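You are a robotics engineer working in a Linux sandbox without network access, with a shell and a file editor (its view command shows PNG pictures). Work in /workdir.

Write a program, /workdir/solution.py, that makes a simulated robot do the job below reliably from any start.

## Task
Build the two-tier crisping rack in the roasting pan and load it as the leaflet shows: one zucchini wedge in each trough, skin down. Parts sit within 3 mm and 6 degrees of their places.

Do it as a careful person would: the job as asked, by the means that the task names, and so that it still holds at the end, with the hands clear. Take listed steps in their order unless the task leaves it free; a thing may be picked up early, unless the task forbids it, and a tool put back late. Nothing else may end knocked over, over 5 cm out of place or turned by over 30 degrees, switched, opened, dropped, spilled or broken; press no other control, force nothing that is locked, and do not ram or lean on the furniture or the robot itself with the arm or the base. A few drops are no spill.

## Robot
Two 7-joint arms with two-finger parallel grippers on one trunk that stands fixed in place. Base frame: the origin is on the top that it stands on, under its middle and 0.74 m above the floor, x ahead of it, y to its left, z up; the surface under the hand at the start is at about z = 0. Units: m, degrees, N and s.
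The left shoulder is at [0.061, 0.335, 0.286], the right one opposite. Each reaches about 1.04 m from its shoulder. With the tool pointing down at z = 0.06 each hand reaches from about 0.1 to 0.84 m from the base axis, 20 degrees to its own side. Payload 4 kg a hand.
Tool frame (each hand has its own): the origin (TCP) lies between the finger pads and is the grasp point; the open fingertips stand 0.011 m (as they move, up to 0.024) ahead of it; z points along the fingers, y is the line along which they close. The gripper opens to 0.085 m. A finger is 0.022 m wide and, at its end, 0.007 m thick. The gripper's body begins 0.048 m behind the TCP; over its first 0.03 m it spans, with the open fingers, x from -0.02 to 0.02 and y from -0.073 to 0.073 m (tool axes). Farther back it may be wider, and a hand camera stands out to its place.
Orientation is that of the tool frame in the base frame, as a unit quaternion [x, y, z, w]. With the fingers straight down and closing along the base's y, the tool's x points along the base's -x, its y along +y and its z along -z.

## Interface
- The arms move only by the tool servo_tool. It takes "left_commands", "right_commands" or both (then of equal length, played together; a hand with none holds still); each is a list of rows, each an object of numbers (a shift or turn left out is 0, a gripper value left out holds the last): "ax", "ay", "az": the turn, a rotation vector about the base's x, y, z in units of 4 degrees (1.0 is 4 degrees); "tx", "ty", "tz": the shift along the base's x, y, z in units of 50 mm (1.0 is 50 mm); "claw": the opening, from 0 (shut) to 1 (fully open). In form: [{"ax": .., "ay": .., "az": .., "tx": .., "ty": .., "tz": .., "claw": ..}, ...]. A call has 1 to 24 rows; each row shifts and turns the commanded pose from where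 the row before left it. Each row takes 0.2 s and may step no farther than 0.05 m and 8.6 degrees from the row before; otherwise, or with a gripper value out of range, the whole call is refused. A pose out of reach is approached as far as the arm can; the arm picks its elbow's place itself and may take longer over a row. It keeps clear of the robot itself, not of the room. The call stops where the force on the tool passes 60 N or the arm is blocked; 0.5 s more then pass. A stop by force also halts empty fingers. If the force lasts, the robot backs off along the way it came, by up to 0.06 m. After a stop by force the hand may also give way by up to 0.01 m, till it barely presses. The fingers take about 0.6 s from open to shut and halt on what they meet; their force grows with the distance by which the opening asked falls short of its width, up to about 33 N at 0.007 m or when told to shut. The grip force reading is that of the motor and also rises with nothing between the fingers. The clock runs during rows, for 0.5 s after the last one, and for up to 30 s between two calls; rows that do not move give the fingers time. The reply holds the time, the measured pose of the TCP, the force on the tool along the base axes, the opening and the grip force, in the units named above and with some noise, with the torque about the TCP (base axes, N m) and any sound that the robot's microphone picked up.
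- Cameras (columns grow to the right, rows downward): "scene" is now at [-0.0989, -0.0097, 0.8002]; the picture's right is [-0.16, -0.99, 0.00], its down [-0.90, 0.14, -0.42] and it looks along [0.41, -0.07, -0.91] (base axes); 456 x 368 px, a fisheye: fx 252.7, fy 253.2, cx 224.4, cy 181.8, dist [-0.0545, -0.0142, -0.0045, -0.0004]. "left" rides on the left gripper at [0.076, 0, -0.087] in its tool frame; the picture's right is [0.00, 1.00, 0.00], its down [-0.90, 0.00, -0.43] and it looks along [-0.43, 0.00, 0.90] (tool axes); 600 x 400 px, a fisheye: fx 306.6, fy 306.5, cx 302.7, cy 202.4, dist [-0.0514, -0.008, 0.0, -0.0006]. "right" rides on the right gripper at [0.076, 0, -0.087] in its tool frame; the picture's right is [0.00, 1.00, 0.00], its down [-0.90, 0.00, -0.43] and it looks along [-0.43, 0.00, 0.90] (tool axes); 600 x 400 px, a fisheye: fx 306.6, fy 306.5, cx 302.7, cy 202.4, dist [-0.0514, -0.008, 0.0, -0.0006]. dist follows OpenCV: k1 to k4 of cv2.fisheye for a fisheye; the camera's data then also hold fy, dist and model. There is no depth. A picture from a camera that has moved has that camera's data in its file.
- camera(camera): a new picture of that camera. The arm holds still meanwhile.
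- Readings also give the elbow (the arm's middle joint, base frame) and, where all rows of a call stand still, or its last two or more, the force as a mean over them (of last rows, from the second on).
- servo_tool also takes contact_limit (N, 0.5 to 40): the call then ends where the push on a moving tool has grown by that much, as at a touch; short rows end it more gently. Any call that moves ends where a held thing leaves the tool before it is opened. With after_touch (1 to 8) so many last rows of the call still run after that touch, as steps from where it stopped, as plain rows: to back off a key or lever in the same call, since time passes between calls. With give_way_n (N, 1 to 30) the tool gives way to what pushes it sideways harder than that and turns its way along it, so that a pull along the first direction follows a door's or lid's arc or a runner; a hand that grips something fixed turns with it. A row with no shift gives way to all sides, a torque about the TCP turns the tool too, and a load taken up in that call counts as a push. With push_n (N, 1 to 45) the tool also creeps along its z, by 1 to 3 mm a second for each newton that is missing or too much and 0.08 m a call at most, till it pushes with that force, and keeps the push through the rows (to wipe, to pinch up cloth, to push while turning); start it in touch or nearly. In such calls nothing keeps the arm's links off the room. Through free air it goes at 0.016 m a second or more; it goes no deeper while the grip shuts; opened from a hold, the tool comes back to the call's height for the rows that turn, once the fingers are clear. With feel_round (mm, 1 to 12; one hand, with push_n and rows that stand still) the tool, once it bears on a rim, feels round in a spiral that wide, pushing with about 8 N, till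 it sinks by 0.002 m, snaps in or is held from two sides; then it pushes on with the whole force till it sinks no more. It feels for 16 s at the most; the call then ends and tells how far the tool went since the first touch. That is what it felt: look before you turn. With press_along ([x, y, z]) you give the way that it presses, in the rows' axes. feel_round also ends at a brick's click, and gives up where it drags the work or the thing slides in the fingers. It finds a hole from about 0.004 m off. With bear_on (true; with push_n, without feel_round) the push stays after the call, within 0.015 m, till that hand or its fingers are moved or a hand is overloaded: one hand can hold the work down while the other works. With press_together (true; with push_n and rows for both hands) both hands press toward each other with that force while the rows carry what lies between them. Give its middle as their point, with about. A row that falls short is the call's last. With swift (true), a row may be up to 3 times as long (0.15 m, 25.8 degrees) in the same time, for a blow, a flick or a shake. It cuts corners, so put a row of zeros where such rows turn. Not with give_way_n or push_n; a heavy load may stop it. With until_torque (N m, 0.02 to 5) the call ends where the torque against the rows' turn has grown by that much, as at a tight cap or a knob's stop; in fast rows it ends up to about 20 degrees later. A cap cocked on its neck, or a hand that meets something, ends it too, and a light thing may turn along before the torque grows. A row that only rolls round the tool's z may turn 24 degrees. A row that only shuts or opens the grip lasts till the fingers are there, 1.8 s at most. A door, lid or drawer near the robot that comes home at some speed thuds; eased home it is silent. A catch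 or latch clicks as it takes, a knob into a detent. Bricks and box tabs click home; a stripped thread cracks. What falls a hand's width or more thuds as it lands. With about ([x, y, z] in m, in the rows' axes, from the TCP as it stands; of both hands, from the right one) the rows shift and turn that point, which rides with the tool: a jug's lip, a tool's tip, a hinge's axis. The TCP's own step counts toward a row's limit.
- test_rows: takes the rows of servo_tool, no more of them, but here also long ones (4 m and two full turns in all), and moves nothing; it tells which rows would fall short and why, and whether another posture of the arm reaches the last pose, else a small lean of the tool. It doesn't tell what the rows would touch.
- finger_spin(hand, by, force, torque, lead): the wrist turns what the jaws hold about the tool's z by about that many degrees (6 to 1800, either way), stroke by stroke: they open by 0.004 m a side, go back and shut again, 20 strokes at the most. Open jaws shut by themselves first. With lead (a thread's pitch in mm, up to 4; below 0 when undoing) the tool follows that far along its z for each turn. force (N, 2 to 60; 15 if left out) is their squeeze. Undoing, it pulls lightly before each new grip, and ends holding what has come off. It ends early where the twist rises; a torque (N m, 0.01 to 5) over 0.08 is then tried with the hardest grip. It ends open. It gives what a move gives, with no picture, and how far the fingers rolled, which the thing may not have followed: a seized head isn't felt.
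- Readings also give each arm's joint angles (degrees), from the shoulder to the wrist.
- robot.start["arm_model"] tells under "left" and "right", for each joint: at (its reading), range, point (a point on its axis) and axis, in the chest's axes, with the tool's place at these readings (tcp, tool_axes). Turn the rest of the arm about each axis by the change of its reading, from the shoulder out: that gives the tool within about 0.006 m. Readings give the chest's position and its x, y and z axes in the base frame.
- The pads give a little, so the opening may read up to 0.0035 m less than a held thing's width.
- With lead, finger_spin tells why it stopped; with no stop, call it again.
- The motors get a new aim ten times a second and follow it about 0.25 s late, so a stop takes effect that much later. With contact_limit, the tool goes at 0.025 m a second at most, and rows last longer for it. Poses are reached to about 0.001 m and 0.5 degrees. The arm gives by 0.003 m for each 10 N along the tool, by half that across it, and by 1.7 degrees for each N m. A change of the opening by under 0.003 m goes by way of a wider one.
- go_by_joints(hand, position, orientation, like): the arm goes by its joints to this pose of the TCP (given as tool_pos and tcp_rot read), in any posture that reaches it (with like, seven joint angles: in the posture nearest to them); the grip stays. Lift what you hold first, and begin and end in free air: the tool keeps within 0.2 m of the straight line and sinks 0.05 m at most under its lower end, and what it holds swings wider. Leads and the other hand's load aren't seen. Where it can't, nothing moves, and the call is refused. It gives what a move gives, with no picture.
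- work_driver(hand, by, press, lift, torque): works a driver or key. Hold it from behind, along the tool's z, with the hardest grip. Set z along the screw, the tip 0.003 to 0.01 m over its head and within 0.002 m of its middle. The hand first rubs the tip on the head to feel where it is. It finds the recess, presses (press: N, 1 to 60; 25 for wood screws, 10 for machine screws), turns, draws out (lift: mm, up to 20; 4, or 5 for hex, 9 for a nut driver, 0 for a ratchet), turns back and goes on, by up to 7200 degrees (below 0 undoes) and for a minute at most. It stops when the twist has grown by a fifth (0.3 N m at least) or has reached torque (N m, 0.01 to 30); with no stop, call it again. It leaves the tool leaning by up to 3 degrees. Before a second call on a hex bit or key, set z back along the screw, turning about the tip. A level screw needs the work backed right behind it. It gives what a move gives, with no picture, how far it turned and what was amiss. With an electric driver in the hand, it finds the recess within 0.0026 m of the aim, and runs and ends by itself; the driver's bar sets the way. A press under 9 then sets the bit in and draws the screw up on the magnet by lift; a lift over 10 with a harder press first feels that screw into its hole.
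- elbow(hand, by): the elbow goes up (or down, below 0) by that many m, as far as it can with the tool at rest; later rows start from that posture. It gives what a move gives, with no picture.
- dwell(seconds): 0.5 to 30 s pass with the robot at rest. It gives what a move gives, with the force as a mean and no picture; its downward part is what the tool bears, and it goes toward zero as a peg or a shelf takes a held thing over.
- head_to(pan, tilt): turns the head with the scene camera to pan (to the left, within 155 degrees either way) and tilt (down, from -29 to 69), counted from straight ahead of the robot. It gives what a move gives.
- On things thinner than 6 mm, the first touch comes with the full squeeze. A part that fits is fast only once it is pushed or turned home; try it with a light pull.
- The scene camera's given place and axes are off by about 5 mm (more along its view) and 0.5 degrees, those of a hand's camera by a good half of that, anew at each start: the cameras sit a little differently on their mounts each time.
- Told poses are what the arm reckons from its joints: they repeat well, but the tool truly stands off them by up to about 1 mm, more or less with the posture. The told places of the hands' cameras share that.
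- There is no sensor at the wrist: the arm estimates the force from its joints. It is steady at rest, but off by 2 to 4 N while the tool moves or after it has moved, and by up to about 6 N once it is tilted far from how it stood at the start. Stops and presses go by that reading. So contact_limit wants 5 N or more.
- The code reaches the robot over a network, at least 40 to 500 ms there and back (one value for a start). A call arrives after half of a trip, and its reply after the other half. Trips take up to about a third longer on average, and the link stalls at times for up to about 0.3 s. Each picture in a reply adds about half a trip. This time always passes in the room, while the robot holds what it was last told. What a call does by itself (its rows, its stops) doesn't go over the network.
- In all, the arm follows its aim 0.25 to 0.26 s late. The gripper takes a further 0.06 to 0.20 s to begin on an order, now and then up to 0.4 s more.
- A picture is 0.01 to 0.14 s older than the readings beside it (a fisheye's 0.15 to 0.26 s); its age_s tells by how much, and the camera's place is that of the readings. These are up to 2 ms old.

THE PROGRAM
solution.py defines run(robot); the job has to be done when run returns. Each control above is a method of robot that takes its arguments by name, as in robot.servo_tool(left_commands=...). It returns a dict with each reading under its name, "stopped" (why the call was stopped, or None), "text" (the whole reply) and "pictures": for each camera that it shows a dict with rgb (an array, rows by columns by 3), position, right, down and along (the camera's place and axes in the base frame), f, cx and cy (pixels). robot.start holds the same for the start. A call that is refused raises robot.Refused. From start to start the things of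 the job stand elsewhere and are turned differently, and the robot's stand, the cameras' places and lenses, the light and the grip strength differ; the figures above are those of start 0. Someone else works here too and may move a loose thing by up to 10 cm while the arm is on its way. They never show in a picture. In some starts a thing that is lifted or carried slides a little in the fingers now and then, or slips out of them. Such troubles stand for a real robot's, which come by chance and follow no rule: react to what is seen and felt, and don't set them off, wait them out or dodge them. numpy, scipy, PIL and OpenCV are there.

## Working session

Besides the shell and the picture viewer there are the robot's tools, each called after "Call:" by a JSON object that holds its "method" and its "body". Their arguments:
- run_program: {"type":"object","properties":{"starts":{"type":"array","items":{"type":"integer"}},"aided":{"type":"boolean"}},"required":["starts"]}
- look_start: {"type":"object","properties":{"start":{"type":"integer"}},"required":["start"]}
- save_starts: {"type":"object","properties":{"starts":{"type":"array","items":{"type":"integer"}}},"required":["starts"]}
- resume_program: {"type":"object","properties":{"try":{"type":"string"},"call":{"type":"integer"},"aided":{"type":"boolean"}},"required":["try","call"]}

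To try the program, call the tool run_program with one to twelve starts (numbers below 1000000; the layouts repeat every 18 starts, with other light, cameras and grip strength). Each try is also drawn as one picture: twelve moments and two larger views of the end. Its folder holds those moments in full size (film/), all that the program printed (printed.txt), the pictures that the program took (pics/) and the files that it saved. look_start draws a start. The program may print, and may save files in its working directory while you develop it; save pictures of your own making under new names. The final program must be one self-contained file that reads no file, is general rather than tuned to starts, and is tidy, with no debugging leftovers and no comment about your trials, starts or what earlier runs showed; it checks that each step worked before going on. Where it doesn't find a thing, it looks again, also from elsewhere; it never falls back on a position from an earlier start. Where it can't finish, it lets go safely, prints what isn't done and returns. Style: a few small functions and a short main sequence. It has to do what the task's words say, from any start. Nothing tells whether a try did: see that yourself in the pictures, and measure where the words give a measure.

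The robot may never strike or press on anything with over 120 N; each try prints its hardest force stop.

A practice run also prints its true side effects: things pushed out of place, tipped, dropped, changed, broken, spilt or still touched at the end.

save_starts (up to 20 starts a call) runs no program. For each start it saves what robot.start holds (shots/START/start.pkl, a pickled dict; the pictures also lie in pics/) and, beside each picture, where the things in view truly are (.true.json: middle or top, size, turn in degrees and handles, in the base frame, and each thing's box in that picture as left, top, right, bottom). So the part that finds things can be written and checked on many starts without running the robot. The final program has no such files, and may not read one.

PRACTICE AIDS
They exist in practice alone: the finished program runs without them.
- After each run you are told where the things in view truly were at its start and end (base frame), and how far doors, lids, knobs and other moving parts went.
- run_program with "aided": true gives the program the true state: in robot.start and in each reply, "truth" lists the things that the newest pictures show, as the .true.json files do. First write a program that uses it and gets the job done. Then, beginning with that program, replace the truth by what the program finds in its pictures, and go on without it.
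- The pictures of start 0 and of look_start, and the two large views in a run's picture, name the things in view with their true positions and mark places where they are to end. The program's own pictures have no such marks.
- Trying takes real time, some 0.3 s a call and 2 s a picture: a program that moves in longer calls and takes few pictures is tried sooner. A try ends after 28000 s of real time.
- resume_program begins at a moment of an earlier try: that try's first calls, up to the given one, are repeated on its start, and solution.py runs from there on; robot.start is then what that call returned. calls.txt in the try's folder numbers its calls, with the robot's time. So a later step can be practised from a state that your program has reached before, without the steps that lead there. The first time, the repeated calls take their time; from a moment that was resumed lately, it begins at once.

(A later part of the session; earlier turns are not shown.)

```bash
cd /workdir && cat src/f_arm.py src/g_plan.py
```

```text
# ---------------------------------------------------------------- the arms

TRAVEL_HEIGHT = 0.23
ROW_KEYS = ("tx", "ty", "tz", "ax", "ay", "az")


class Trouble(Exception):
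    """A step did not go as planned."""


def steps(start, end, length=0.03, angle=6):
    """Poses on the straight way from start to end."""
    count = 1 + int(max(np.linalg.norm((end - start)[:3, 3]) / length, angle_between(start, end) / angle))
    return [between(start, end, (k + 1) / count) for k in range(count)]


class Arm:
    def __init__(self, robot, hand):
        self.robot, self.hand = robot, hand
        self.read(robot.start)
        self.taken = None  # the part in the fingers, a pose to put it back in and the tool's pose for that
        self.mount, self.gain = inv(self.pose) @ camera_pose(robot.start["pictures"][hand]), None

    def read(self, reply):
        self.pose = pose(Rotation.from_quat(reply[self.hand + "_tcp_rot"]).as_matrix(), reply[self.hand + "_tool_pos"])
        self.opening, self.stopped = min(reply[self.hand + "_grip_width"], FULL_OPENING), reply.get("stopped")

    def servo(self, rows, **options):
        try:
            self.read(self.robot.servo_tool(**{self.hand + "_commands": rows}, **options))
        except self.robot.Refused as refusal:
            raise Trouble(f"a move was refused: {refusal}")

    def follow(self, path, **options):
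        """Moves through these poses till it is stopped; what comes off an empty hand is no reason to stop."""
        while path:
            now, path = path[:24], path[24:]
            self.servo([dict(zip(ROW_KEYS, np.r_[(b - a)[:3, 3] / 0.05, rotation_between(a, b) / 4].tolist()))
                        for a, b in zip([self.pose] + now, now)], **options)
            if self.stopped and (self.taken or "left the tool" not in self.stopped):
                return
            if self.stopped:
                passed = np.argmin([np.linalg.norm((T - self.pose)[:3, 3]) for T in now])
                path = steps(self.pose, now[passed]) + now[passed + 1:] + path

    def check_at(self, T, tolerance):
        if self.stopped or np.linalg.norm((self.pose - T)[:3, 3]) > tolerance:
            raise Trouble(f"the {self.hand} hand did not get there: {self.stopped or 'it fell short'}")

    def slide(self, T, length=0.03):
        """Moves the tool along a straight line."""
        self.follow(steps(self.pose, T, length))
        self.check_at(T, 0.006)

    def sweep(self, T):
        """Moves the tool in an arc that keeps the arm's posture, without dipping."""
        a, b = solve_arm(self.hand, self.pose), solve_arm(self.hand, T)
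        shares = np.linspace(0, 1, 2 + int(max(abs(b - a).max() / 3, apart(self.pose, T) / 0.025)))[1:]
        path = [at_height(arm_at(self.hand, a + (b - a) * k)[0], between(self.pose, T, k)[2, 3]) for k in shares[:-1]] + [T]
        self.follow([step for p, q in zip([self.pose] + path, path) for step in steps(p, q, 0.04, 8)])
        self.check_at(T, 0.01)

    def go(self, T):
        """Moves by the joints to a pose in free air and takes the elbow-up posture there."""
        q, s = solve_arm(self.hand, T).tolist(), SIDE[self.hand]
        try:
            self.read(self.robot.go_by_joints(hand=self.hand, position=T[:3, 3].tolist(),
                                              orientation=Rotation.from_matrix(T[:3, :3]).as_quat().tolist(),
                                              like=[-s * q[0], q[1], 0, q[2], s * q[3], q[4], s * q[5]]))
        except self.robot.Refused:
            self.sweep(T)
        self.check_at(T, 0.01)

    def rise(self, z=TRAVEL_HEIGHT):
        """Lifts the tool to this height, at first straight up."""
        if self.pose[2, 3] < z - 0.01:
            clear = shift(z=min(0.05, z - self.pose[2, 3])) @ self.pose
            top = overhead(self.hand, self.pose, z)
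            self.follow(steps(self.pose, clear, 0.012) + steps(clear, top))
            self.check_at(top, 0.02)

    def lower(self, T, beyond):
        """Moves down to T and a little beyond, gently at the end, unless it touches; returns how far above T it ended."""
        near = between(T, self.pose, 0.007 / max(self.pose[2, 3] - T[2, 3], 0.007))
        for end, length in ((near, 0.005), (shift(z=-beyond) @ T, 0.0015)):
            self.follow(steps(self.pose, end, length), contact_limit=6)
            if self.stopped:
                break
        return self.pose[2, 3] - T[2, 3]

    def grip(self, opening):
        self.servo([{"claw": opening / FULL_OPENING}, {}])

    def snap(self):
        self.read(self.robot.dwell(seconds=0.5))
        return self.robot.camera(camera=self.hand)["pictures"][self.hand], self.pose, self.opening

    def view(self, picture, tool, opening):
        view = View(picture, tool @ self.mount, self.gain)
        view.hide(moved(tool, np.r_[finger_balls(opening), hand_balls(opening)]))
        view.clear[int(0.91 * len(view.clear)):] = 0
        return view

    def look(self):
        return self.view(*self.snap())

    def tour(self, poses):
        """Views from all these poses; the first tour also calibrates the camera."""
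        shots = []
        self.rise()
        self.grip(FULL_OPENING)
        for T in (T for T in poses if joint_margin(solve_arm(self.hand, T)) > 0):
            self.go(T)
            shots.append(self.snap())
        if self.gain is None:
            self.mount, self.gain, _ = calibrate([picture for picture, _, _ in shots], self.mount)
        return [self.view(*shot) for shot in shots]


# ---------------------------------------------------------------- choosing hand, part and grip

Grip = namedtuple("Grip", "width opening squeeze release hover")
Move = namedtuple("Move", "cost arm part turned grasp seat placed")
Shove = namedtuple("Shove", "cost arm part grip grasp way")
Draw = namedtuple("Draw", "cost arm part grasp helper pin")

GRIPS = {"tray": Grip(0.012, 0.022, 0, 0.018, 0.05),
         "post": Grip(0.019, 0.028, 0, 0.027, 0.07),
         "wedge": Grip(0.031, 0.036, 0.0262, 0.033, 0.055)}
NO_MOVE = Move(np.inf, *[None] * 6)
PIN_OPENING = 0.042


def fixed_grip(opening):
    return Grip(opening, opening, opening, opening, 0.055)


def cheapest(options):
    return min(options, key=lambda option: option[0])


def symmetries(model):
    """The turns that leave a part as it is."""
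    if model is POST:
        return [pose(rot(X, flip) @ rot(Z, yaw)) for flip in (0, 180) for yaw in range(0, 360, 30)]
    return [pose(rot(Z, yaw)) for yaw in (0, 180)]


def tips_at(point, width, lean, deeper):
    """The tool pose whose fingertips reach this much deeper than the point."""
    return pointing_down(point, 0, lean) @ shift(z=deeper - fingertip(width))


def down_to(depth, lean):
    """How deep leaning fingertips go for their lower corners to reach this depth."""
    return (depth - 0.01 * abs(np.sin(np.radians(lean)))) / np.cos(np.radians(lean))


def grasps(model):
    """Tool poses in the part's frame, each with a cost for being less than ideal."""
    width = GRIPS[model.name].width
    if model is TRAY:
        return [(tips_at((0, 0, 0.036), width, lean, 0.012), (lean / 25) ** 2) for lean in (0, -10, 10, -20, 20)]
    if model is WEDGE:
        return [(tips_at((x, 0, 0), width, lean, down_to(0, lean)), (x / 0.04) ** 2 + (x / 0.035) ** 4 + (lean / 14) ** 2)
                for x in np.arange(-0.04, 0.041, 0.01) for lean in (0, -7, 7, -14, 14, -21, 21)]
    return ([(tips_at((0, 0, 0.003), width, lean, 0.015), (lean / 45) ** 2) for lean in (0, -15, 15, -30, 30)] +
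            [(tips_at((0, 0, 0), width, s * (90 - lean), down_to(0.0075, lean)), 1.5) for s in SIGNS for lean in (45, 32, 0)])


def wedge_touches(x, z, opening):
    """Tool poses that bring the fingertips to this point over a wedge's middle line."""
    return [upright((x, 0, z), yaw) @ tips_at((0, 0, 0), opening, lean, down_to(0, lean))
            for yaw in (0, 180) for lean in ((0, -10, 10, -20, 20, -30, 30) if x == 0 else (0,))]


def squared(thing):
    """A part's pose as it rests: not under the table, and a post upright or with its y axis level."""
    T = shift(z=max(0, -0.001 - lowest(thing.balls()))) @ thing.pose
    if thing.model is POST and tilt_of(T) < 30:
        return upright(T[:3, 3], 0)
    if thing.model is POST:
        across = unit(np.cross(Z, T[:3, 2]))
        return pose(np.c_[np.cross(across, T[:3, 2]), across, T[:3, 2]], T[:3, 3])
    return T


def footprint(wedge):
    return upright(wedge.pose[:3, 3] * [1, 1, 0], yaw_of(wedge.pose))


def effort(cell, arm, tool, opening, obstacles, slack=0.0):
    """A cost for bringing the tool down to this pose, infinite where it can't be done."""
    if tool[2, 2] > -0.45:
        return np.inf
    q = solve_arm(arm.hand, tool)
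    margin = min(joint_margin(q), joint_margin(solve_arm(arm.hand, shift(z=0.06) @ tool))) + 700 * slack
    if margin < 0:
        return np.inf
    fingers, hand = moved(tool, finger_balls(opening)), moved(tool, hand_balls(opening))
    links = arm_at(arm.hand, q)[1]
    body = np.r_[hand, links]
    finger_gap = clearance(fingers, obstacles, 0.1) + slack
    body_gap = slack + min(clearance(body, obstacles, 0.1), clearance(hand, np.r_[arm_base(arm.hand), links[:7]]),
                           lowest(hand) - 0.02, (body[:, 1] - body[:, 3]).min() - cell.right_edge - 0.01)
    if finger_gap < -0.001 or body_gap < 0.001 or lowest(fingers) < -0.005:
        return np.inf
    return (3 * np.exp(-finger_gap / 0.002) + 3 * np.exp(-body_gap / 0.008) + 2 * np.exp(-margin / 5) +
            0.3 * (q[5] / 160) ** 2 + 0.3 * (tilt_of(tool) / 45) ** 2)


def best_pick(cell, arm, part, grasp, obstacles, like):
    """The cost and the part's turned pose for the easiest way to take it with this grasp."""
    options = [(np.inf, None)]
    for T in (squared(part) @ S for S in symmetries(part.model)):
        tool = T @ grasp
        change = 0 if like is None else angle_between(like, tool)
        if change < 35:
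            failures = sum(apart(tool, failed) < 0.012 and angle_between(tool, failed) < 25 for failed in cell.failed_picks)
            cost = effort(cell, arm, tool, GRIPS[part.model.name].opening, obstacles, 0 if like is None else 0.001)
            options.append((cost + 2 * failures + change / 30, T))
    return cheapest(options)


def best_place(cell, arm, seats, grasp, obstacles, slack=0.0):
    """The cost, the seat and the part's turn for the easiest way to set it down with this grasp."""
    model = seats[0].model
    return cheapest((effort(cell, arm, seat.tool(S @ grasp), GRIPS[model.name].release, obstacles, slack) + 0.01 * k, seat, S)
                    for k, seat in enumerate(seats) for S in symmetries(model))


def plan(cell, arms, parts, seats, like=None):
    """The easiest move of one of these parts to one of these seats; with like, the tool is turned about like that."""
    best = NO_MOVE
    for arm in arms:
        round_seats = cell.obstacles(arm, parts if len(parts) == 1 else [])
        round_parts = [cell.obstacles(arm, [part]) for part in parts]
        for grasp, penalty in sorted(grasps(seats[0].model), key=lambda option: option[1]):
            if penalty < best.cost:
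                place_cost, seat, placed = best_place(cell, arm, seats, grasp, round_seats)
                for part, obstacles in zip(parts, round_parts):
                    if penalty + place_cost < best.cost:
                        pick_cost, turned = best_pick(cell, arm, part, grasp, obstacles, like)
                        if penalty + place_cost + pick_cost < best.cost:
                            best = Move(penalty + place_cost + pick_cost, arm, part, turned, grasp, seat, placed)
    return best


def plan_detour(cell, part, seats):
    """A move to a bare spot of the mat; with seats, to one from which the part can then be brought there."""
    for spot in cell.bare_spots(part):
        move = plan(cell, cell.arms, [part], [spot])
        if move.arm and (not seats or plan(cell, cell.arms, [Thing(part.model, spot.pose)], seats).cost < 6):
            return move
    return NO_MOVE


def plan_shove(cell, part, grip, tools, way):
    """The easiest way to slide a part where it lies; the tool poses and the way are in the part's frame."""
    start = squared(part)
    return cheapest(Shove(sum(effort(cell, arm, T @ tool, grip.opening, obstacles) for T in (start, start @ way)) / 4,
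                          arm, part, grip, tool, way)
                    for arm in cell.arms for obstacles in [cell.obstacles(arm, [part])] for tool in tools)


def plan_freeing(cell, part, seats):
    """The best small sideways shove of a hemmed-in wedge, with the cost of then taking it included."""
    start, local, options = squared(part), part.local, [NO_MOVE]
    others = cell.others([part])
    least = min(clearance(moved(start, WEDGE.balls), others), 0.002) - 0.0005
    for y, yaw in product((-0.03, -0.019, -0.012, -0.006, 0.006, 0.012, 0.019, 0.03), (0, -12, 12)):
        way = upright((0, y, 0), yaw)
        if all(clearance(moved(T, WEDGE.balls), others) > least for T in steps(start, start @ way, 0.005)):
            shove = plan_shove(cell, part, fixed_grip(0.016), wedge_touches(0, 0.014, 0.016), way)
            part.local = start @ way
            then = plan(cell, cell.arms, [part], seats[:1])
            part.local = local
            options.append(shove._replace(cost=1 + shove.cost + 20 * abs(y) + abs(yaw) / 25 + then.cost))
    return cheapest(options)


def plan_drawing(cell, part):
    """The easiest way for one hand to pull a stuck wedge out while the other, astride it, holds the cloth down."""
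    start, options = footprint(part), [NO_MOVE]
    pulls = [tips_at((x, 0, 0.004), 0.031, lean, down_to(0, lean)) @ S
             for x, lean, S in product((-0.033, -0.028, -0.023), (-20, -28, -36, -44), symmetries(WEDGE))]
    pins = [tips_at((0.022, 0, 0.004), PIN_OPENING, lean, 0) @ S for lean in (0, 8, 16, 24) for S in symmetries(WEDGE)]
    for arm, helper in permutations(cell.arms):
        pulling, pinning = ([(effort(cell, one, start @ T, opening, cell.obstacles(one, [part, cell.cloth])), T,
                              body_balls(one.hand, start @ T, opening)) for T in tools]
                            for one, tools, opening in ((arm, pulls, GRIPS["wedge"].opening), (helper, pins, PIN_OPENING)))
        for (pull_cost, grasp, puller), (pin_cost, pin, pinner) in product(pulling, pinning):
            gap = clearance(pinner, puller, 0.03)
            if gap > 0.008:
                options.append(Draw(pull_cost + pin_cost + 0.01 / gap + (tilt_of(pin) / 20) ** 2, arm, part, grasp, helper, pin))
    return cheapest(options)


def plan_clearing(cell, seats):
    """A move that takes the topmost stray part out of the pan, straight to its seat if it is the one needed."""
    strays = sorted(filter(cell.over_pan, cell.loose()), key=lambda part: -part.pose[2, 3])
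    for part in strays:
        move = plan(cell, cell.arms, [part], seats) if strays == [part] and part.model is seats[0].model else NO_MOVE
        move = move if move.arm else plan_detour(cell, part, None)
        if move.arm:
            return move
    return NO_MOVE


def plan_next(cell, seats):
    """What to do next toward filling these seats; strays in the pan go first, and wedges stuck in cloth last."""
    model = seats[0].model
    parts = [part for part in cell.loose() if part.model is model and not part.stuck]
    step = plan_clearing(cell, seats)
    if parts and not step.arm:
        step = plan(cell, cell.arms, parts, seats)
        if model is WEDGE and step.cost > 4.5:
            step = cheapest([step] + [plan_freeing(cell, part, seats) for part in parts])
    if step.cost == np.inf:
        step = cheapest([step] + [plan_detour(cell, part, seats) for part in parts])
    if step.cost == np.inf and model is WEDGE:
        step = cheapest([step] + [plan_drawing(cell, part) for part in cell.loose() if part.stuck])
    if step.cost == np.inf:
        raise Trouble(f"no {model.name} can be taken")
    return step


def plan_correction(cell, seat):
    """A shove that brings a seated tray or wedge nearer to its place, where one can."""
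    way = inv(seat.error())
    x, y, z = way[:3, 3]
    if seat.model is TRAY and abs(z) < 0.003:
        tools = [S @ grasps(TRAY)[0][0] for S in symmetries(TRAY)]
        return plan_shove(cell, seat.part, GRIPS["tray"], tools, upright((x, y, 0), yaw_of(way)))
    if seat.model is WEDGE and abs(x) > 0.0018:
        behind = wedge_touches(-np.sign(x) * (WEDGE_LENGTH / 2 + 0.015), 0.016, 0)
        return plan_shove(cell, seat.part, fixed_grip(0), behind, shift(x + np.sign(x) * 0.004))
    if seat.model is WEDGE:
        return plan_shove(cell, seat.part, fixed_grip(0.023), [way @ tool for tool in wedge_touches(0, 0.009, 0.023)], np.eye(4))
    return NO_MOVE
```

```bash
cd /workdir && cat src/h_cell.py
```

```text
# ---------------------------------------------------------------- what is known of the mat

KEY_POINTS = {"tray": np.outer(TROUGHS, Y), "post": np.zeros((1, 3)), "wedge": np.outer(WEDGE_RADIUS / 2, Z)}
LEAST_SHARE = {"tray": 0.33, "post": 0.2, "wedge": 0.4, "roasting pan": 0.3, "platter": 0.3}


class Seat:
    """The place of one part, given in the frame of the part in another seat; the part comes in rolled by roll."""

    def __init__(self, model, name, base=None, offset=np.eye(4), roll=0):
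        self.model, self.name, self.base, self.offset, self.roll = model, name, base, offset, roll
        self.part = None

    @property
    def pose(self):
        return self.base.part.pose @ self.offset if self.base else self.offset

    def tool(self, grasp):
        """The tool's pose for setting down a part held with this grasp; fingertips stay just above a trough's flanks."""
        T = self.pose @ pose(rot(X, self.roll)) @ grasp
        if self.model is WEDGE and self.base:
            return shift(z=max(0, self.pose[2, 3] + TROUGH_DEPTH - lowest(moved(T, finger_balls(0.031))))) @ T
        return T

    def above(self, T, height):
        """A pose moved back along the way in."""
        return shift(*rot(self.pose[:3, 0], self.roll) @ Z * height) @ T

    def error(self, part=None):
        """A part's pose in the frame of its place, which is turned the same way round."""
        return min((S @ inv(self.pose) @ (part or self.part).pose for S in symmetries(self.model)), key=lambda T: -T.trace())

    def misfit(self, part=None):
        """How far a part is off, as a share of the 3 mm and 6 degrees allowed."""
        off, points = self.error(part), KEY_POINTS[self.model.name]
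        distance = np.linalg.norm((apply(off, points) - points) * (1, 1, 0.5), axis=1).max()
        return max(distance / 0.003, (tilt_of(off) if self.model is POST else angle_between(np.eye(4), off)) / 6)

    def take(self, part, T):
        part.put(T, self.base and self.base.part)
        self.part = part


def rack_stages(pan):
    """The seats in the order of the leaflet; wedges beside a tray's handle come in leaning away from it."""
    lower = Seat(TRAY, "lower tray", pan, shift(z=PAN_FLOOR))
    upper = Seat(TRAY, "upper tray", lower, shift(z=TRAY_HEIGHT + POST_BODY))
    posts = [Seat(POST, "post", lower, shift(x, y, TRAY_HEIGHT + POST_BODY / 2)) for x, y in SOCKETS]
    below, above = ([Seat(WEDGE, f"wedge on the {tray.name}", tray, shift(0, y, TROUGH_FLOOR), -5 * np.sign(y) * (abs(y) < 0.05))
                     for y in TROUGHS] for tray in (lower, upper))
    return [[lower], below, posts, [upper], above]


class Cell:
    def __init__(self, robot):
        self.arms = [Arm(robot, hand) for hand in SIDE]
        robot.head_to(pan=0, tilt=68)
        self.right_edge, self.left_edge = find_mat(robot.camera(camera="scene")["pictures"]["scene"])
        root = Seat(PAN, "roasting pan")
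        self.pan = root.part = Thing(PAN, np.eye(4))
        self.stages = rack_stages(root)
        self.seats = sum(self.stages, [])
        self.things, self.cloth, self.bare = [], None, None
        self.failed_picks, self.doubts, self.tours = [], [], 0

    def parking(self, arm):
        return pointing_down((0.27, np.clip(0.6 * SIDE[arm.hand], self.right_edge + 0.17, self.left_edge), 0.33), 0)

    def park(self, but=None):
        for arm in sorted(self.arms, key=lambda arm: -SIDE[arm.hand] * arm.pose[1, 3]):
            if arm is not but and not np.allclose(arm.pose, self.parking(arm), atol=0.02):
                arm.rise()
                arm.go(self.parking(arm))

    def others(self, but):
        return np.vstack([thing.balls() for thing in self.things if thing not in but])

    def obstacles(self, arm, but):
        other, = [other for other in self.arms if other is not arm]
        parked = body_balls(other.hand, self.parking(other)) + (0, 0, 0, 0.012)
        return np.vstack([MAST, arm_base(other.hand), parked, self.others(but)])

    def loose(self):
        return [thing for thing in self.things if thing.model.name in GRIPS and not thing.base]

    def over_pan(self, part):
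        return (abs(apply(inv(self.pan.pose), part.balls()[:, :3])[:, :2]) < (0.068, 0.137)).all(1).any()

    def next_seats(self):
        """The empty seats of the first stage that isn't complete."""
        return next(filter(None, ([seat for seat in stage if not seat.part] for stage in self.stages)), [])

    def top_seats(self):
        """The topmost tray's seat and the filled seats on it."""
        trays = [seat for seat in self.seats if seat.model is TRAY and seat.part][-1:]
        return trays + [seat for seat in self.seats if seat.part and seat.base in trays]

    def vacate(self, seat):
        for above in self.seats:
            if above.base is seat and above.part:
                self.vacate(above)
        seat.part.put(seat.part.pose, None)
        seat.part = None

    def bare_spots(self, part):
        """Some seats on the bare mat with room for this part, nearest first."""
        roomy = self.bare[self.bare[:, 2] > 0.025, :2]
        others = self.others([part])
        ways = resting([0], 30) if part.model is not POST else [shift(z=0.037)] + resting([POST_RADIUS], 30, 180, pose(rot(Y, 90)))
        spots = (shift(*xy) @ way for xy in sorted(roomy[::13], key=lambda xy: np.hypot(*(xy - part.pose[:2, 3]))) for way in ways)
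        return islice((Seat(part.model, "spare spot", None, T) for T in spots for balls in [moved(T, part.model.balls)]
                       if cdist(balls[:, :2], roomy).min(1).max() < 0.008 and clearance(balls, others) > 0.025), 60)

    def update(self, thing, views, freedom=None):
        """Fits a thing to these views, with its load and what is held masked; tells whether they show it."""
        model, held = thing.model, thing.base in self.arms
        covers = [other for other in self.things if other is not thing and other.base and
                  (other.base in self.arms or thing in (other.base, other.base.base))]
        views = [(view.without_cloth() if model is WEDGE else view).without(covers) for view in views]
        if model is POST and held:
            T, thing.share = find_slide(views, thing.pose)
        else:
            T, share = refine(views, HELD_WEDGE if model is WEDGE and held else model, thing.pose, freedom or model.freedom)
            thing.share = share - (chance(views[-1:], T) if model is POST else 0)
        if thing.share > LEAST_SHARE[model.name]:
            thing.put(T, thing.base)
        return thing.share > LEAST_SHARE[model.name]

    def tour(self):
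        """Views of the whole mat from both hand cameras, from other places than the last time."""
        views, ys = [], np.linspace(self.right_edge + 0.2, self.left_edge - 0.2, 8 + self.tours % 3)
        self.tours += 1
        for arm in self.arms:
            self.park(but=arm)
            s = SIDE[arm.hand]
            own = sorted(ys[s * ys > -0.05], key=lambda y: -s * y)
            spots = [(0.26, y, 0.25) for y in own] + [(0.43, y - s * 0.07, 0.25) for y in own[::-1]]
            views += arm.tour([pointing_down(spot, -90 * s) for spot in spots])
        return views

    def find_pan(self, views, area):
        if not (self.things and self.update(self.pan, nearest(views, self.pan.pose))):
            pan, = find(views, PAN, area, resting([0], 3), 1)
            if pan.share < LEAST_SHARE[PAN.name]:
                raise Trouble("the roasting pan was not found")
            self.pan.put(min((pan.pose @ S for S in symmetries(PAN)), key=partial(angle_between, self.pan.pose)), None)

    def identify(self, views):
        """Finds the pan and all loose things anew; seated parts stay with the pan."""
        area = [(0.03, self.right_edge + 0.02), (0.6, self.left_edge - 0.02)]
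        self.find_pan(views, area)
        platter, leaflet = (find(views, model, area, resting([0], 3, span), 1)[0] for model, span in ((PLATTER, 180), (LEAFLET, 90)))
        self.things = [self.pan, platter, leaflet] + [seat.part for seat in self.seats if seat.part]
        for model in (TRAY, WEDGE, POST):
            missing = sum(seat.model is model and not seat.part for seat in self.seats)
            found = find_parts(views, model, area) if missing else []
            for part in found:
                part.share = merit(views, part) - 0.1 * sum(apart(part.pose, T) < 0.015 for T in self.doubts)
            for part in sorted(found, key=lambda part: -part.share):
                x, y, _ = apply(inv(leaflet.pose), part.pose[:3, 3])
                printed = x > -0.005 and abs(y) < 0.23
                if missing and not printed and part.share > LEAST_SHARE[model.name] and not part.overlaps(self.things):
                    self.things.append(part)
                    missing -= 1
        self.cloth, self.bare = find_cloth(views, area), patches(views, area, "blue", MAT_BLUE)
        self.things.append(self.cloth)
        for part, S in product(self.loose(), symmetries(WEDGE)):
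            if part.model is WEDGE and not part.stuck and in_cloth(views, part.pose @ S):
                part.local, part.stuck = part.pose @ S, True

    def survey(self):
        """Looks over the whole mat; a part that lies close to an empty seat counts as seated."""
        self.identify(self.tour())
        for seat, part in product(self.seats, self.loose()):
            if seat.base.part and not seat.part and part.model is seat.model and seat.misfit(part) < 3.5:
                seat.take(part, part.pose)
```

```bash
cd /workdir && cat src/i_job.py
```

```text
# ---------------------------------------------------------------- moving one part

IN_HAND = {"tray": (0.003, 0.0005, 0.003, 1, 3, 0.4), "post": None, "wedge": (0.003, 0.0005, 0.003, 2.5, 3, 0.4)}
OVERTRAVEL = {"tray": 0.004, "post": 0.016, "wedge": 0}
SEATED = {"tray": (0.002, 0.002, 0.0007, 0.3, 0.3, 1), "post": (0.001, 0.001, 0.001, 2, 2, 0.01),
          "wedge": (0.003, 0.001, 0.0007, 5, 1, 2)}
CARRY_HEIGHT = 0.135
PLACE_HOVER = 0.04


def find_again(cell, part, views):
    if not cell.update(part, views):
        cell.doubts.append(part.pose)
        raise Trouble(f"the {part.model.name} is not where it was")


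def approach(cell, arm, part, grip, aim):
    """Comes to hover over a part and measures it on the way; aim() tells where the tool is to go."""
    cell.park(but=arm)
    arm.rise()
    arm.go(overhead(arm.hand, shift(z=grip.hover) @ aim() @ shift(z=-0.08), TRAVEL_HEIGHT))
    arm.grip(FULL_OPENING)
    views = [arm.look()]
    for thing in cell.things:
        reach = {PLATTER.name: 0.2, WEDGE.name: 0.11, POST.name: 0.11}.get(thing.model.name, 0)
        if thing is not part and not thing.base and apart(thing.pose, part.pose) < reach:
            cell.update(thing, views)
    find_again(cell, part, views)
    arm.grip(grip.opening)
    arm.slide(shift(z=grip.hover) @ aim())
    find_again(cell, part, views + [arm.look()])
    tool = aim()
    arm.slide(shift(z=grip.hover - 0.005) @ tool)
    return tool


def check_held(cell, arm, part, views=()):
    name = part.model.name
    if abs(arm.opening - GRIPS[name].width) > 0.003 or (views and not cell.update(part, views, IN_HAND[name])):
        raise Trouble(f"the {name} slipped in the fingers")


def close_on(cell, arm, part, tool):
    cell.failed_picks.append(tool)
    if arm.lower(tool, 0.002) > 0.003:
        raise Trouble(f"the fingers landed on something beside the {part.model.name}")
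    arm.grip(GRIPS[part.model.name].squeeze)
    if arm.opening < 0.003:
        cell.doubts.append(part.pose)
    check_held(cell, arm, part)


def pick_up(cell, move):
    """Takes the part, choosing the grip anew with each closer look; returns the move as it then stands."""
    arm, part = move.arm, move.part

    def aim():
        nonlocal move
        move = plan(cell, [arm], [part], [move.seat], move.turned @ move.grasp)
        if not move.arm:
            raise Trouble(f"there is no room to take the {part.model.name}")
        return move.turned @ move.grasp

    close_on(cell, arm, part, approach(cell, arm, part, GRIPS[part.model.name], aim))
    part.put(move.turned, arm)
    arm.taken = part, move.turned, arm.pose
    arm.rise(CARRY_HEIGHT + arm.pose[2, 3] - lowest(part.balls()))
    check_held(cell, arm, part)
    cell.failed_picks.pop()
    return move


def carry(arm, part, tool):
    """Brings a held part to high above the tool pose and a little behind it, where the camera sees past it."""
    height = CARRY_HEIGHT + tool[2, 3] - lowest(moved(tool @ part.local, part.model.balls))
    arm.rise(height)
    arm.sweep(overhead(arm.hand, tool @ shift(x=-0.04), height))


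def set_down(cell, move):
    """Carries the part to its seat, measuring both on the way, and lets go once it is down."""
    arm, part, seat = move.arm, move.part, move.seat
    guide = seat.base and (cell.pan if seat.model is TRAY else seat.base.part)

    def tool():
        return seat.tool(move.placed @ inv(part.local))

    def measure(views):
        check_held(cell, arm, part, views[-1:])
        if guide and not cell.update(guide, views):
            raise Trouble(f"the {guide.model.name} is not where it was")
        if effort(cell, arm, tool(), GRIPS[part.model.name].release, cell.obstacles(arm, [part]), 0.003) == np.inf:
            raise Trouble(f"the {part.model.name} has slid too far in the fingers")

    carry(arm, part, tool())
    views = [arm.look()]
    measure(views)
    for _ in range(3):
        arm.slide(seat.above(tool(), PLACE_HOVER))
        measure(views + [arm.look()])
        arm.slide(seat.above(tool(), PLACE_HOVER - 0.005))
        if arm.lower(tool(), OVERTRAVEL[part.model.name]) < 0.003:
            break
        arm.slide(seat.above(arm.pose, 0.02), 0.01)
    else:
        raise Trouble(f"the {part.model.name} would not go into its place")
    arm.grip(GRIPS[part.model.name].release)
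    seat.take(part, seat.pose)
    arm.taken = None
    arm.slide(seat.above(arm.pose, 0.07), 0.012)


def check_seated(cell, seat, views):
    if not cell.update(seat.part, views, SEATED[seat.model.name]):
        cell.vacate(seat)
        raise Trouble(f"the {seat.name} is not in its place")


def transfer(cell, move):
    move = pick_up(cell, move)
    set_down(cell, move)
    if move.seat.base:
        move.arm.grip(FULL_OPENING)
        views = [move.arm.look()]
        if move.seat.model is not TRAY:
            cell.update(move.seat.base.part, views)
        check_seated(cell, move.seat, views)


def push(cell, shove):
    """Slides a part where it lies, by its handle, astride its ridge or from behind."""
    arm, part, grip = shove.arm, shove.part, shove.grip
    tool = approach(cell, arm, part, grip, lambda: squared(part) @ shove.grasp)
    start = squared(part)
    if arm.lower(tool, 0.001) > 0.005:
        raise Trouble(f"the fingers landed on something beside the {part.model.name}")
    if arm.stopped:
        arm.slide(shift(z=0.0015) @ arm.pose)
    arm.grip(grip.squeeze)
    end = shift(z=arm.pose[2, 3] - tool[2, 3]) @ start @ shove.way @ shove.grasp
    arm.follow(steps(arm.pose, end, 0.002, 2), contact_limit=10)
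    arm.grip(grip.release)
    part.put(start @ shove.way, part.base)
    arm.slide(shift(z=0.07) @ arm.pose, 0.012)
    arm.grip(FULL_OPENING)
    find_again(cell, part, [arm.look()])


def put_back(cell, arm, part, origin, tool):
    """Returns a held part to where it was taken from, the same way up if the hand has room for that."""
    if effort(cell, arm, origin @ inv(part.local), GRIPS[part.model.name].release, cell.obstacles(arm, [part]), 0.003) < np.inf:
        tool = origin @ inv(part.local)
    carry(arm, part, tool)
    arm.slide(shift(z=0.06) @ tool)
    arm.lower(tool, 0.003)


def pin_cloth(helper, pin):
    """Presses the cloth down with both fingertips and keeps it so."""
    helper.grip(PIN_OPENING)
    helper.go(overhead(helper.hand, pin @ shift(z=-0.2), TRAVEL_HEIGHT))
    helper.slide(pin @ shift(z=-0.08))
    helper.follow(steps(helper.pose, pin, 0.004), contact_limit=10)
    helper.servo([{}] * 8, push_n=12, bear_on=True)
    helper.check_at(pin, 0.025)


def draw_out(cell, draw):
    """Pulls a stuck wedge out of the cloth and lays it on a bare spot."""
    arm, helper, part, grip = draw.arm, draw.helper, draw.part, GRIPS["wedge"]
    cost, spot, S = best_place(cell, arm, list(cell.bare_spots(part)), draw.grasp, cell.obstacles(arm, [part]))
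    if cost == np.inf:
        raise Trouble("there is no room to lay the wedge down")
    close_on(cell, arm, part, approach(cell, arm, part, grip, lambda: footprint(part) @ draw.grasp))
    start = footprint(part)
    pin_cloth(helper, start @ draw.pin)
    part.put(start, arm)
    for x, z in ((-0.012, 0.013), (-0.1, 0.04)):
        arm.slide(start @ shift(x, 0, z) @ draw.grasp, 0.003)
    arm.taken = part, spot.pose @ S, spot.pose @ S @ draw.grasp
    helper.slide(helper.pose @ shift(z=-0.12), 0.015)
    cell.park(but=arm)
    check_held(cell, arm, part)
    put_back(cell, arm, *arm.taken)
    arm.grip(grip.opening)
    part.put(spot.pose @ S, None)
    arm.taken, part.stuck = None, False


def let_go(cell):
    """Empties both hands and lifts them clear."""
    for arm in cell.arms:
        if arm.taken and arm.opening > 0.003:
            put_back(cell, arm, *arm.taken)
        arm.grip(min(arm.opening + 0.006, FULL_OPENING))
        arm.taken, cell.things = None, [thing for thing in cell.things if thing.base is not arm]
        arm.rise()


# ---------------------------------------------------------------- the job

MOST_SETBACKS, MOST_MOVES, MOST_CORRECTIONS = 5, 36, 3
GOOD_FIT = {"tray": 0.45, "post": 0.9, "wedge": 0.75}
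ACTIONS = {Move: transfer, Shove: push, Draw: draw_out}


def inspect(cell):
    """Measures the pan, the topmost tray and its load from above."""
    seats = cell.top_seats()
    ways = [[seats[0].pose @ pointing_down((0, y, 0.16), yaw) for y in (-0.05, 0.05)] for yaw in (0, 180)]
    _, arm, tools = cheapest((sum(effort(cell, arm, T, FULL_OPENING, cell.obstacles(arm, [])) for T in tools) +
                              apart(arm.pose, tools[0]), arm, tools) for arm in cell.arms for tools in ways)
    cell.park(but=arm)
    arm.rise()
    arm.grip(FULL_OPENING)
    arm.go(overhead(arm.hand, tools[0], TRAVEL_HEIGHT))
    views = []
    for T in tools:
        arm.slide(T)
        views.append(arm.look())
    find_again(cell, cell.pan, views)
    for seat in seats:
        check_seated(cell, seat, sorted(views, key=lambda view: -apart(view.camera, seat.pose)))


def straighten(cell):
    """Corrects the seated parts that are in view till all sit well; one that can't be shoved is to be set anew."""
    corrections = Counter()
    while cell.top_seats():
        inspect(cell)
        poor = [seat for seat in cell.top_seats()
                if seat.misfit() > GOOD_FIT[seat.model.name] and corrections[seat] < MOST_CORRECTIONS]
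        if not poor:
            return
        seat = poor[0]
        corrections[seat] += 1
        shove = plan_correction(cell, seat)
        if shove.cost < np.inf:
            push(cell, shove)
        elif seat.misfit() > 1 and not any(above.part for above in cell.seats if above.base is seat):
            return cell.vacate(seat)


def build(cell):
    cell.survey()
    straighten(cell)
    for _ in range(MOST_MOVES):
        seats = cell.next_seats()
        if not seats:
            return
        step = plan_next(cell, seats)
        ACTIONS[type(step)](cell, step)
        if all(seat.part for seat in seats):
            straighten(cell)
    raise Trouble("the rack is taking too many moves")


def attempt(step, cell):
    try:
        step(cell)
    except Trouble as trouble:
        print(f"Setback: {trouble}.")
        return False
    return True


def report(cell):
    undone = [f"{seat.name} {'out of place' if seat.part else 'missing'}" for seat in cell.seats
              if not seat.part or seat.misfit() > 1]
    print("Not done: " + "; ".join(undone) + "." if undone else "The rack is built and loaded.")


def run(robot):
    cell, setbacks = Cell(robot), Counter()
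    while max(setbacks.values(), default=0) < MOST_SETBACKS and not attempt(build, cell):
        attempt(let_go, cell)
        setbacks[sum(seat.part is not None for seat in cell.seats)] += 1
    attempt(Cell.park, cell)
    report(cell)
```

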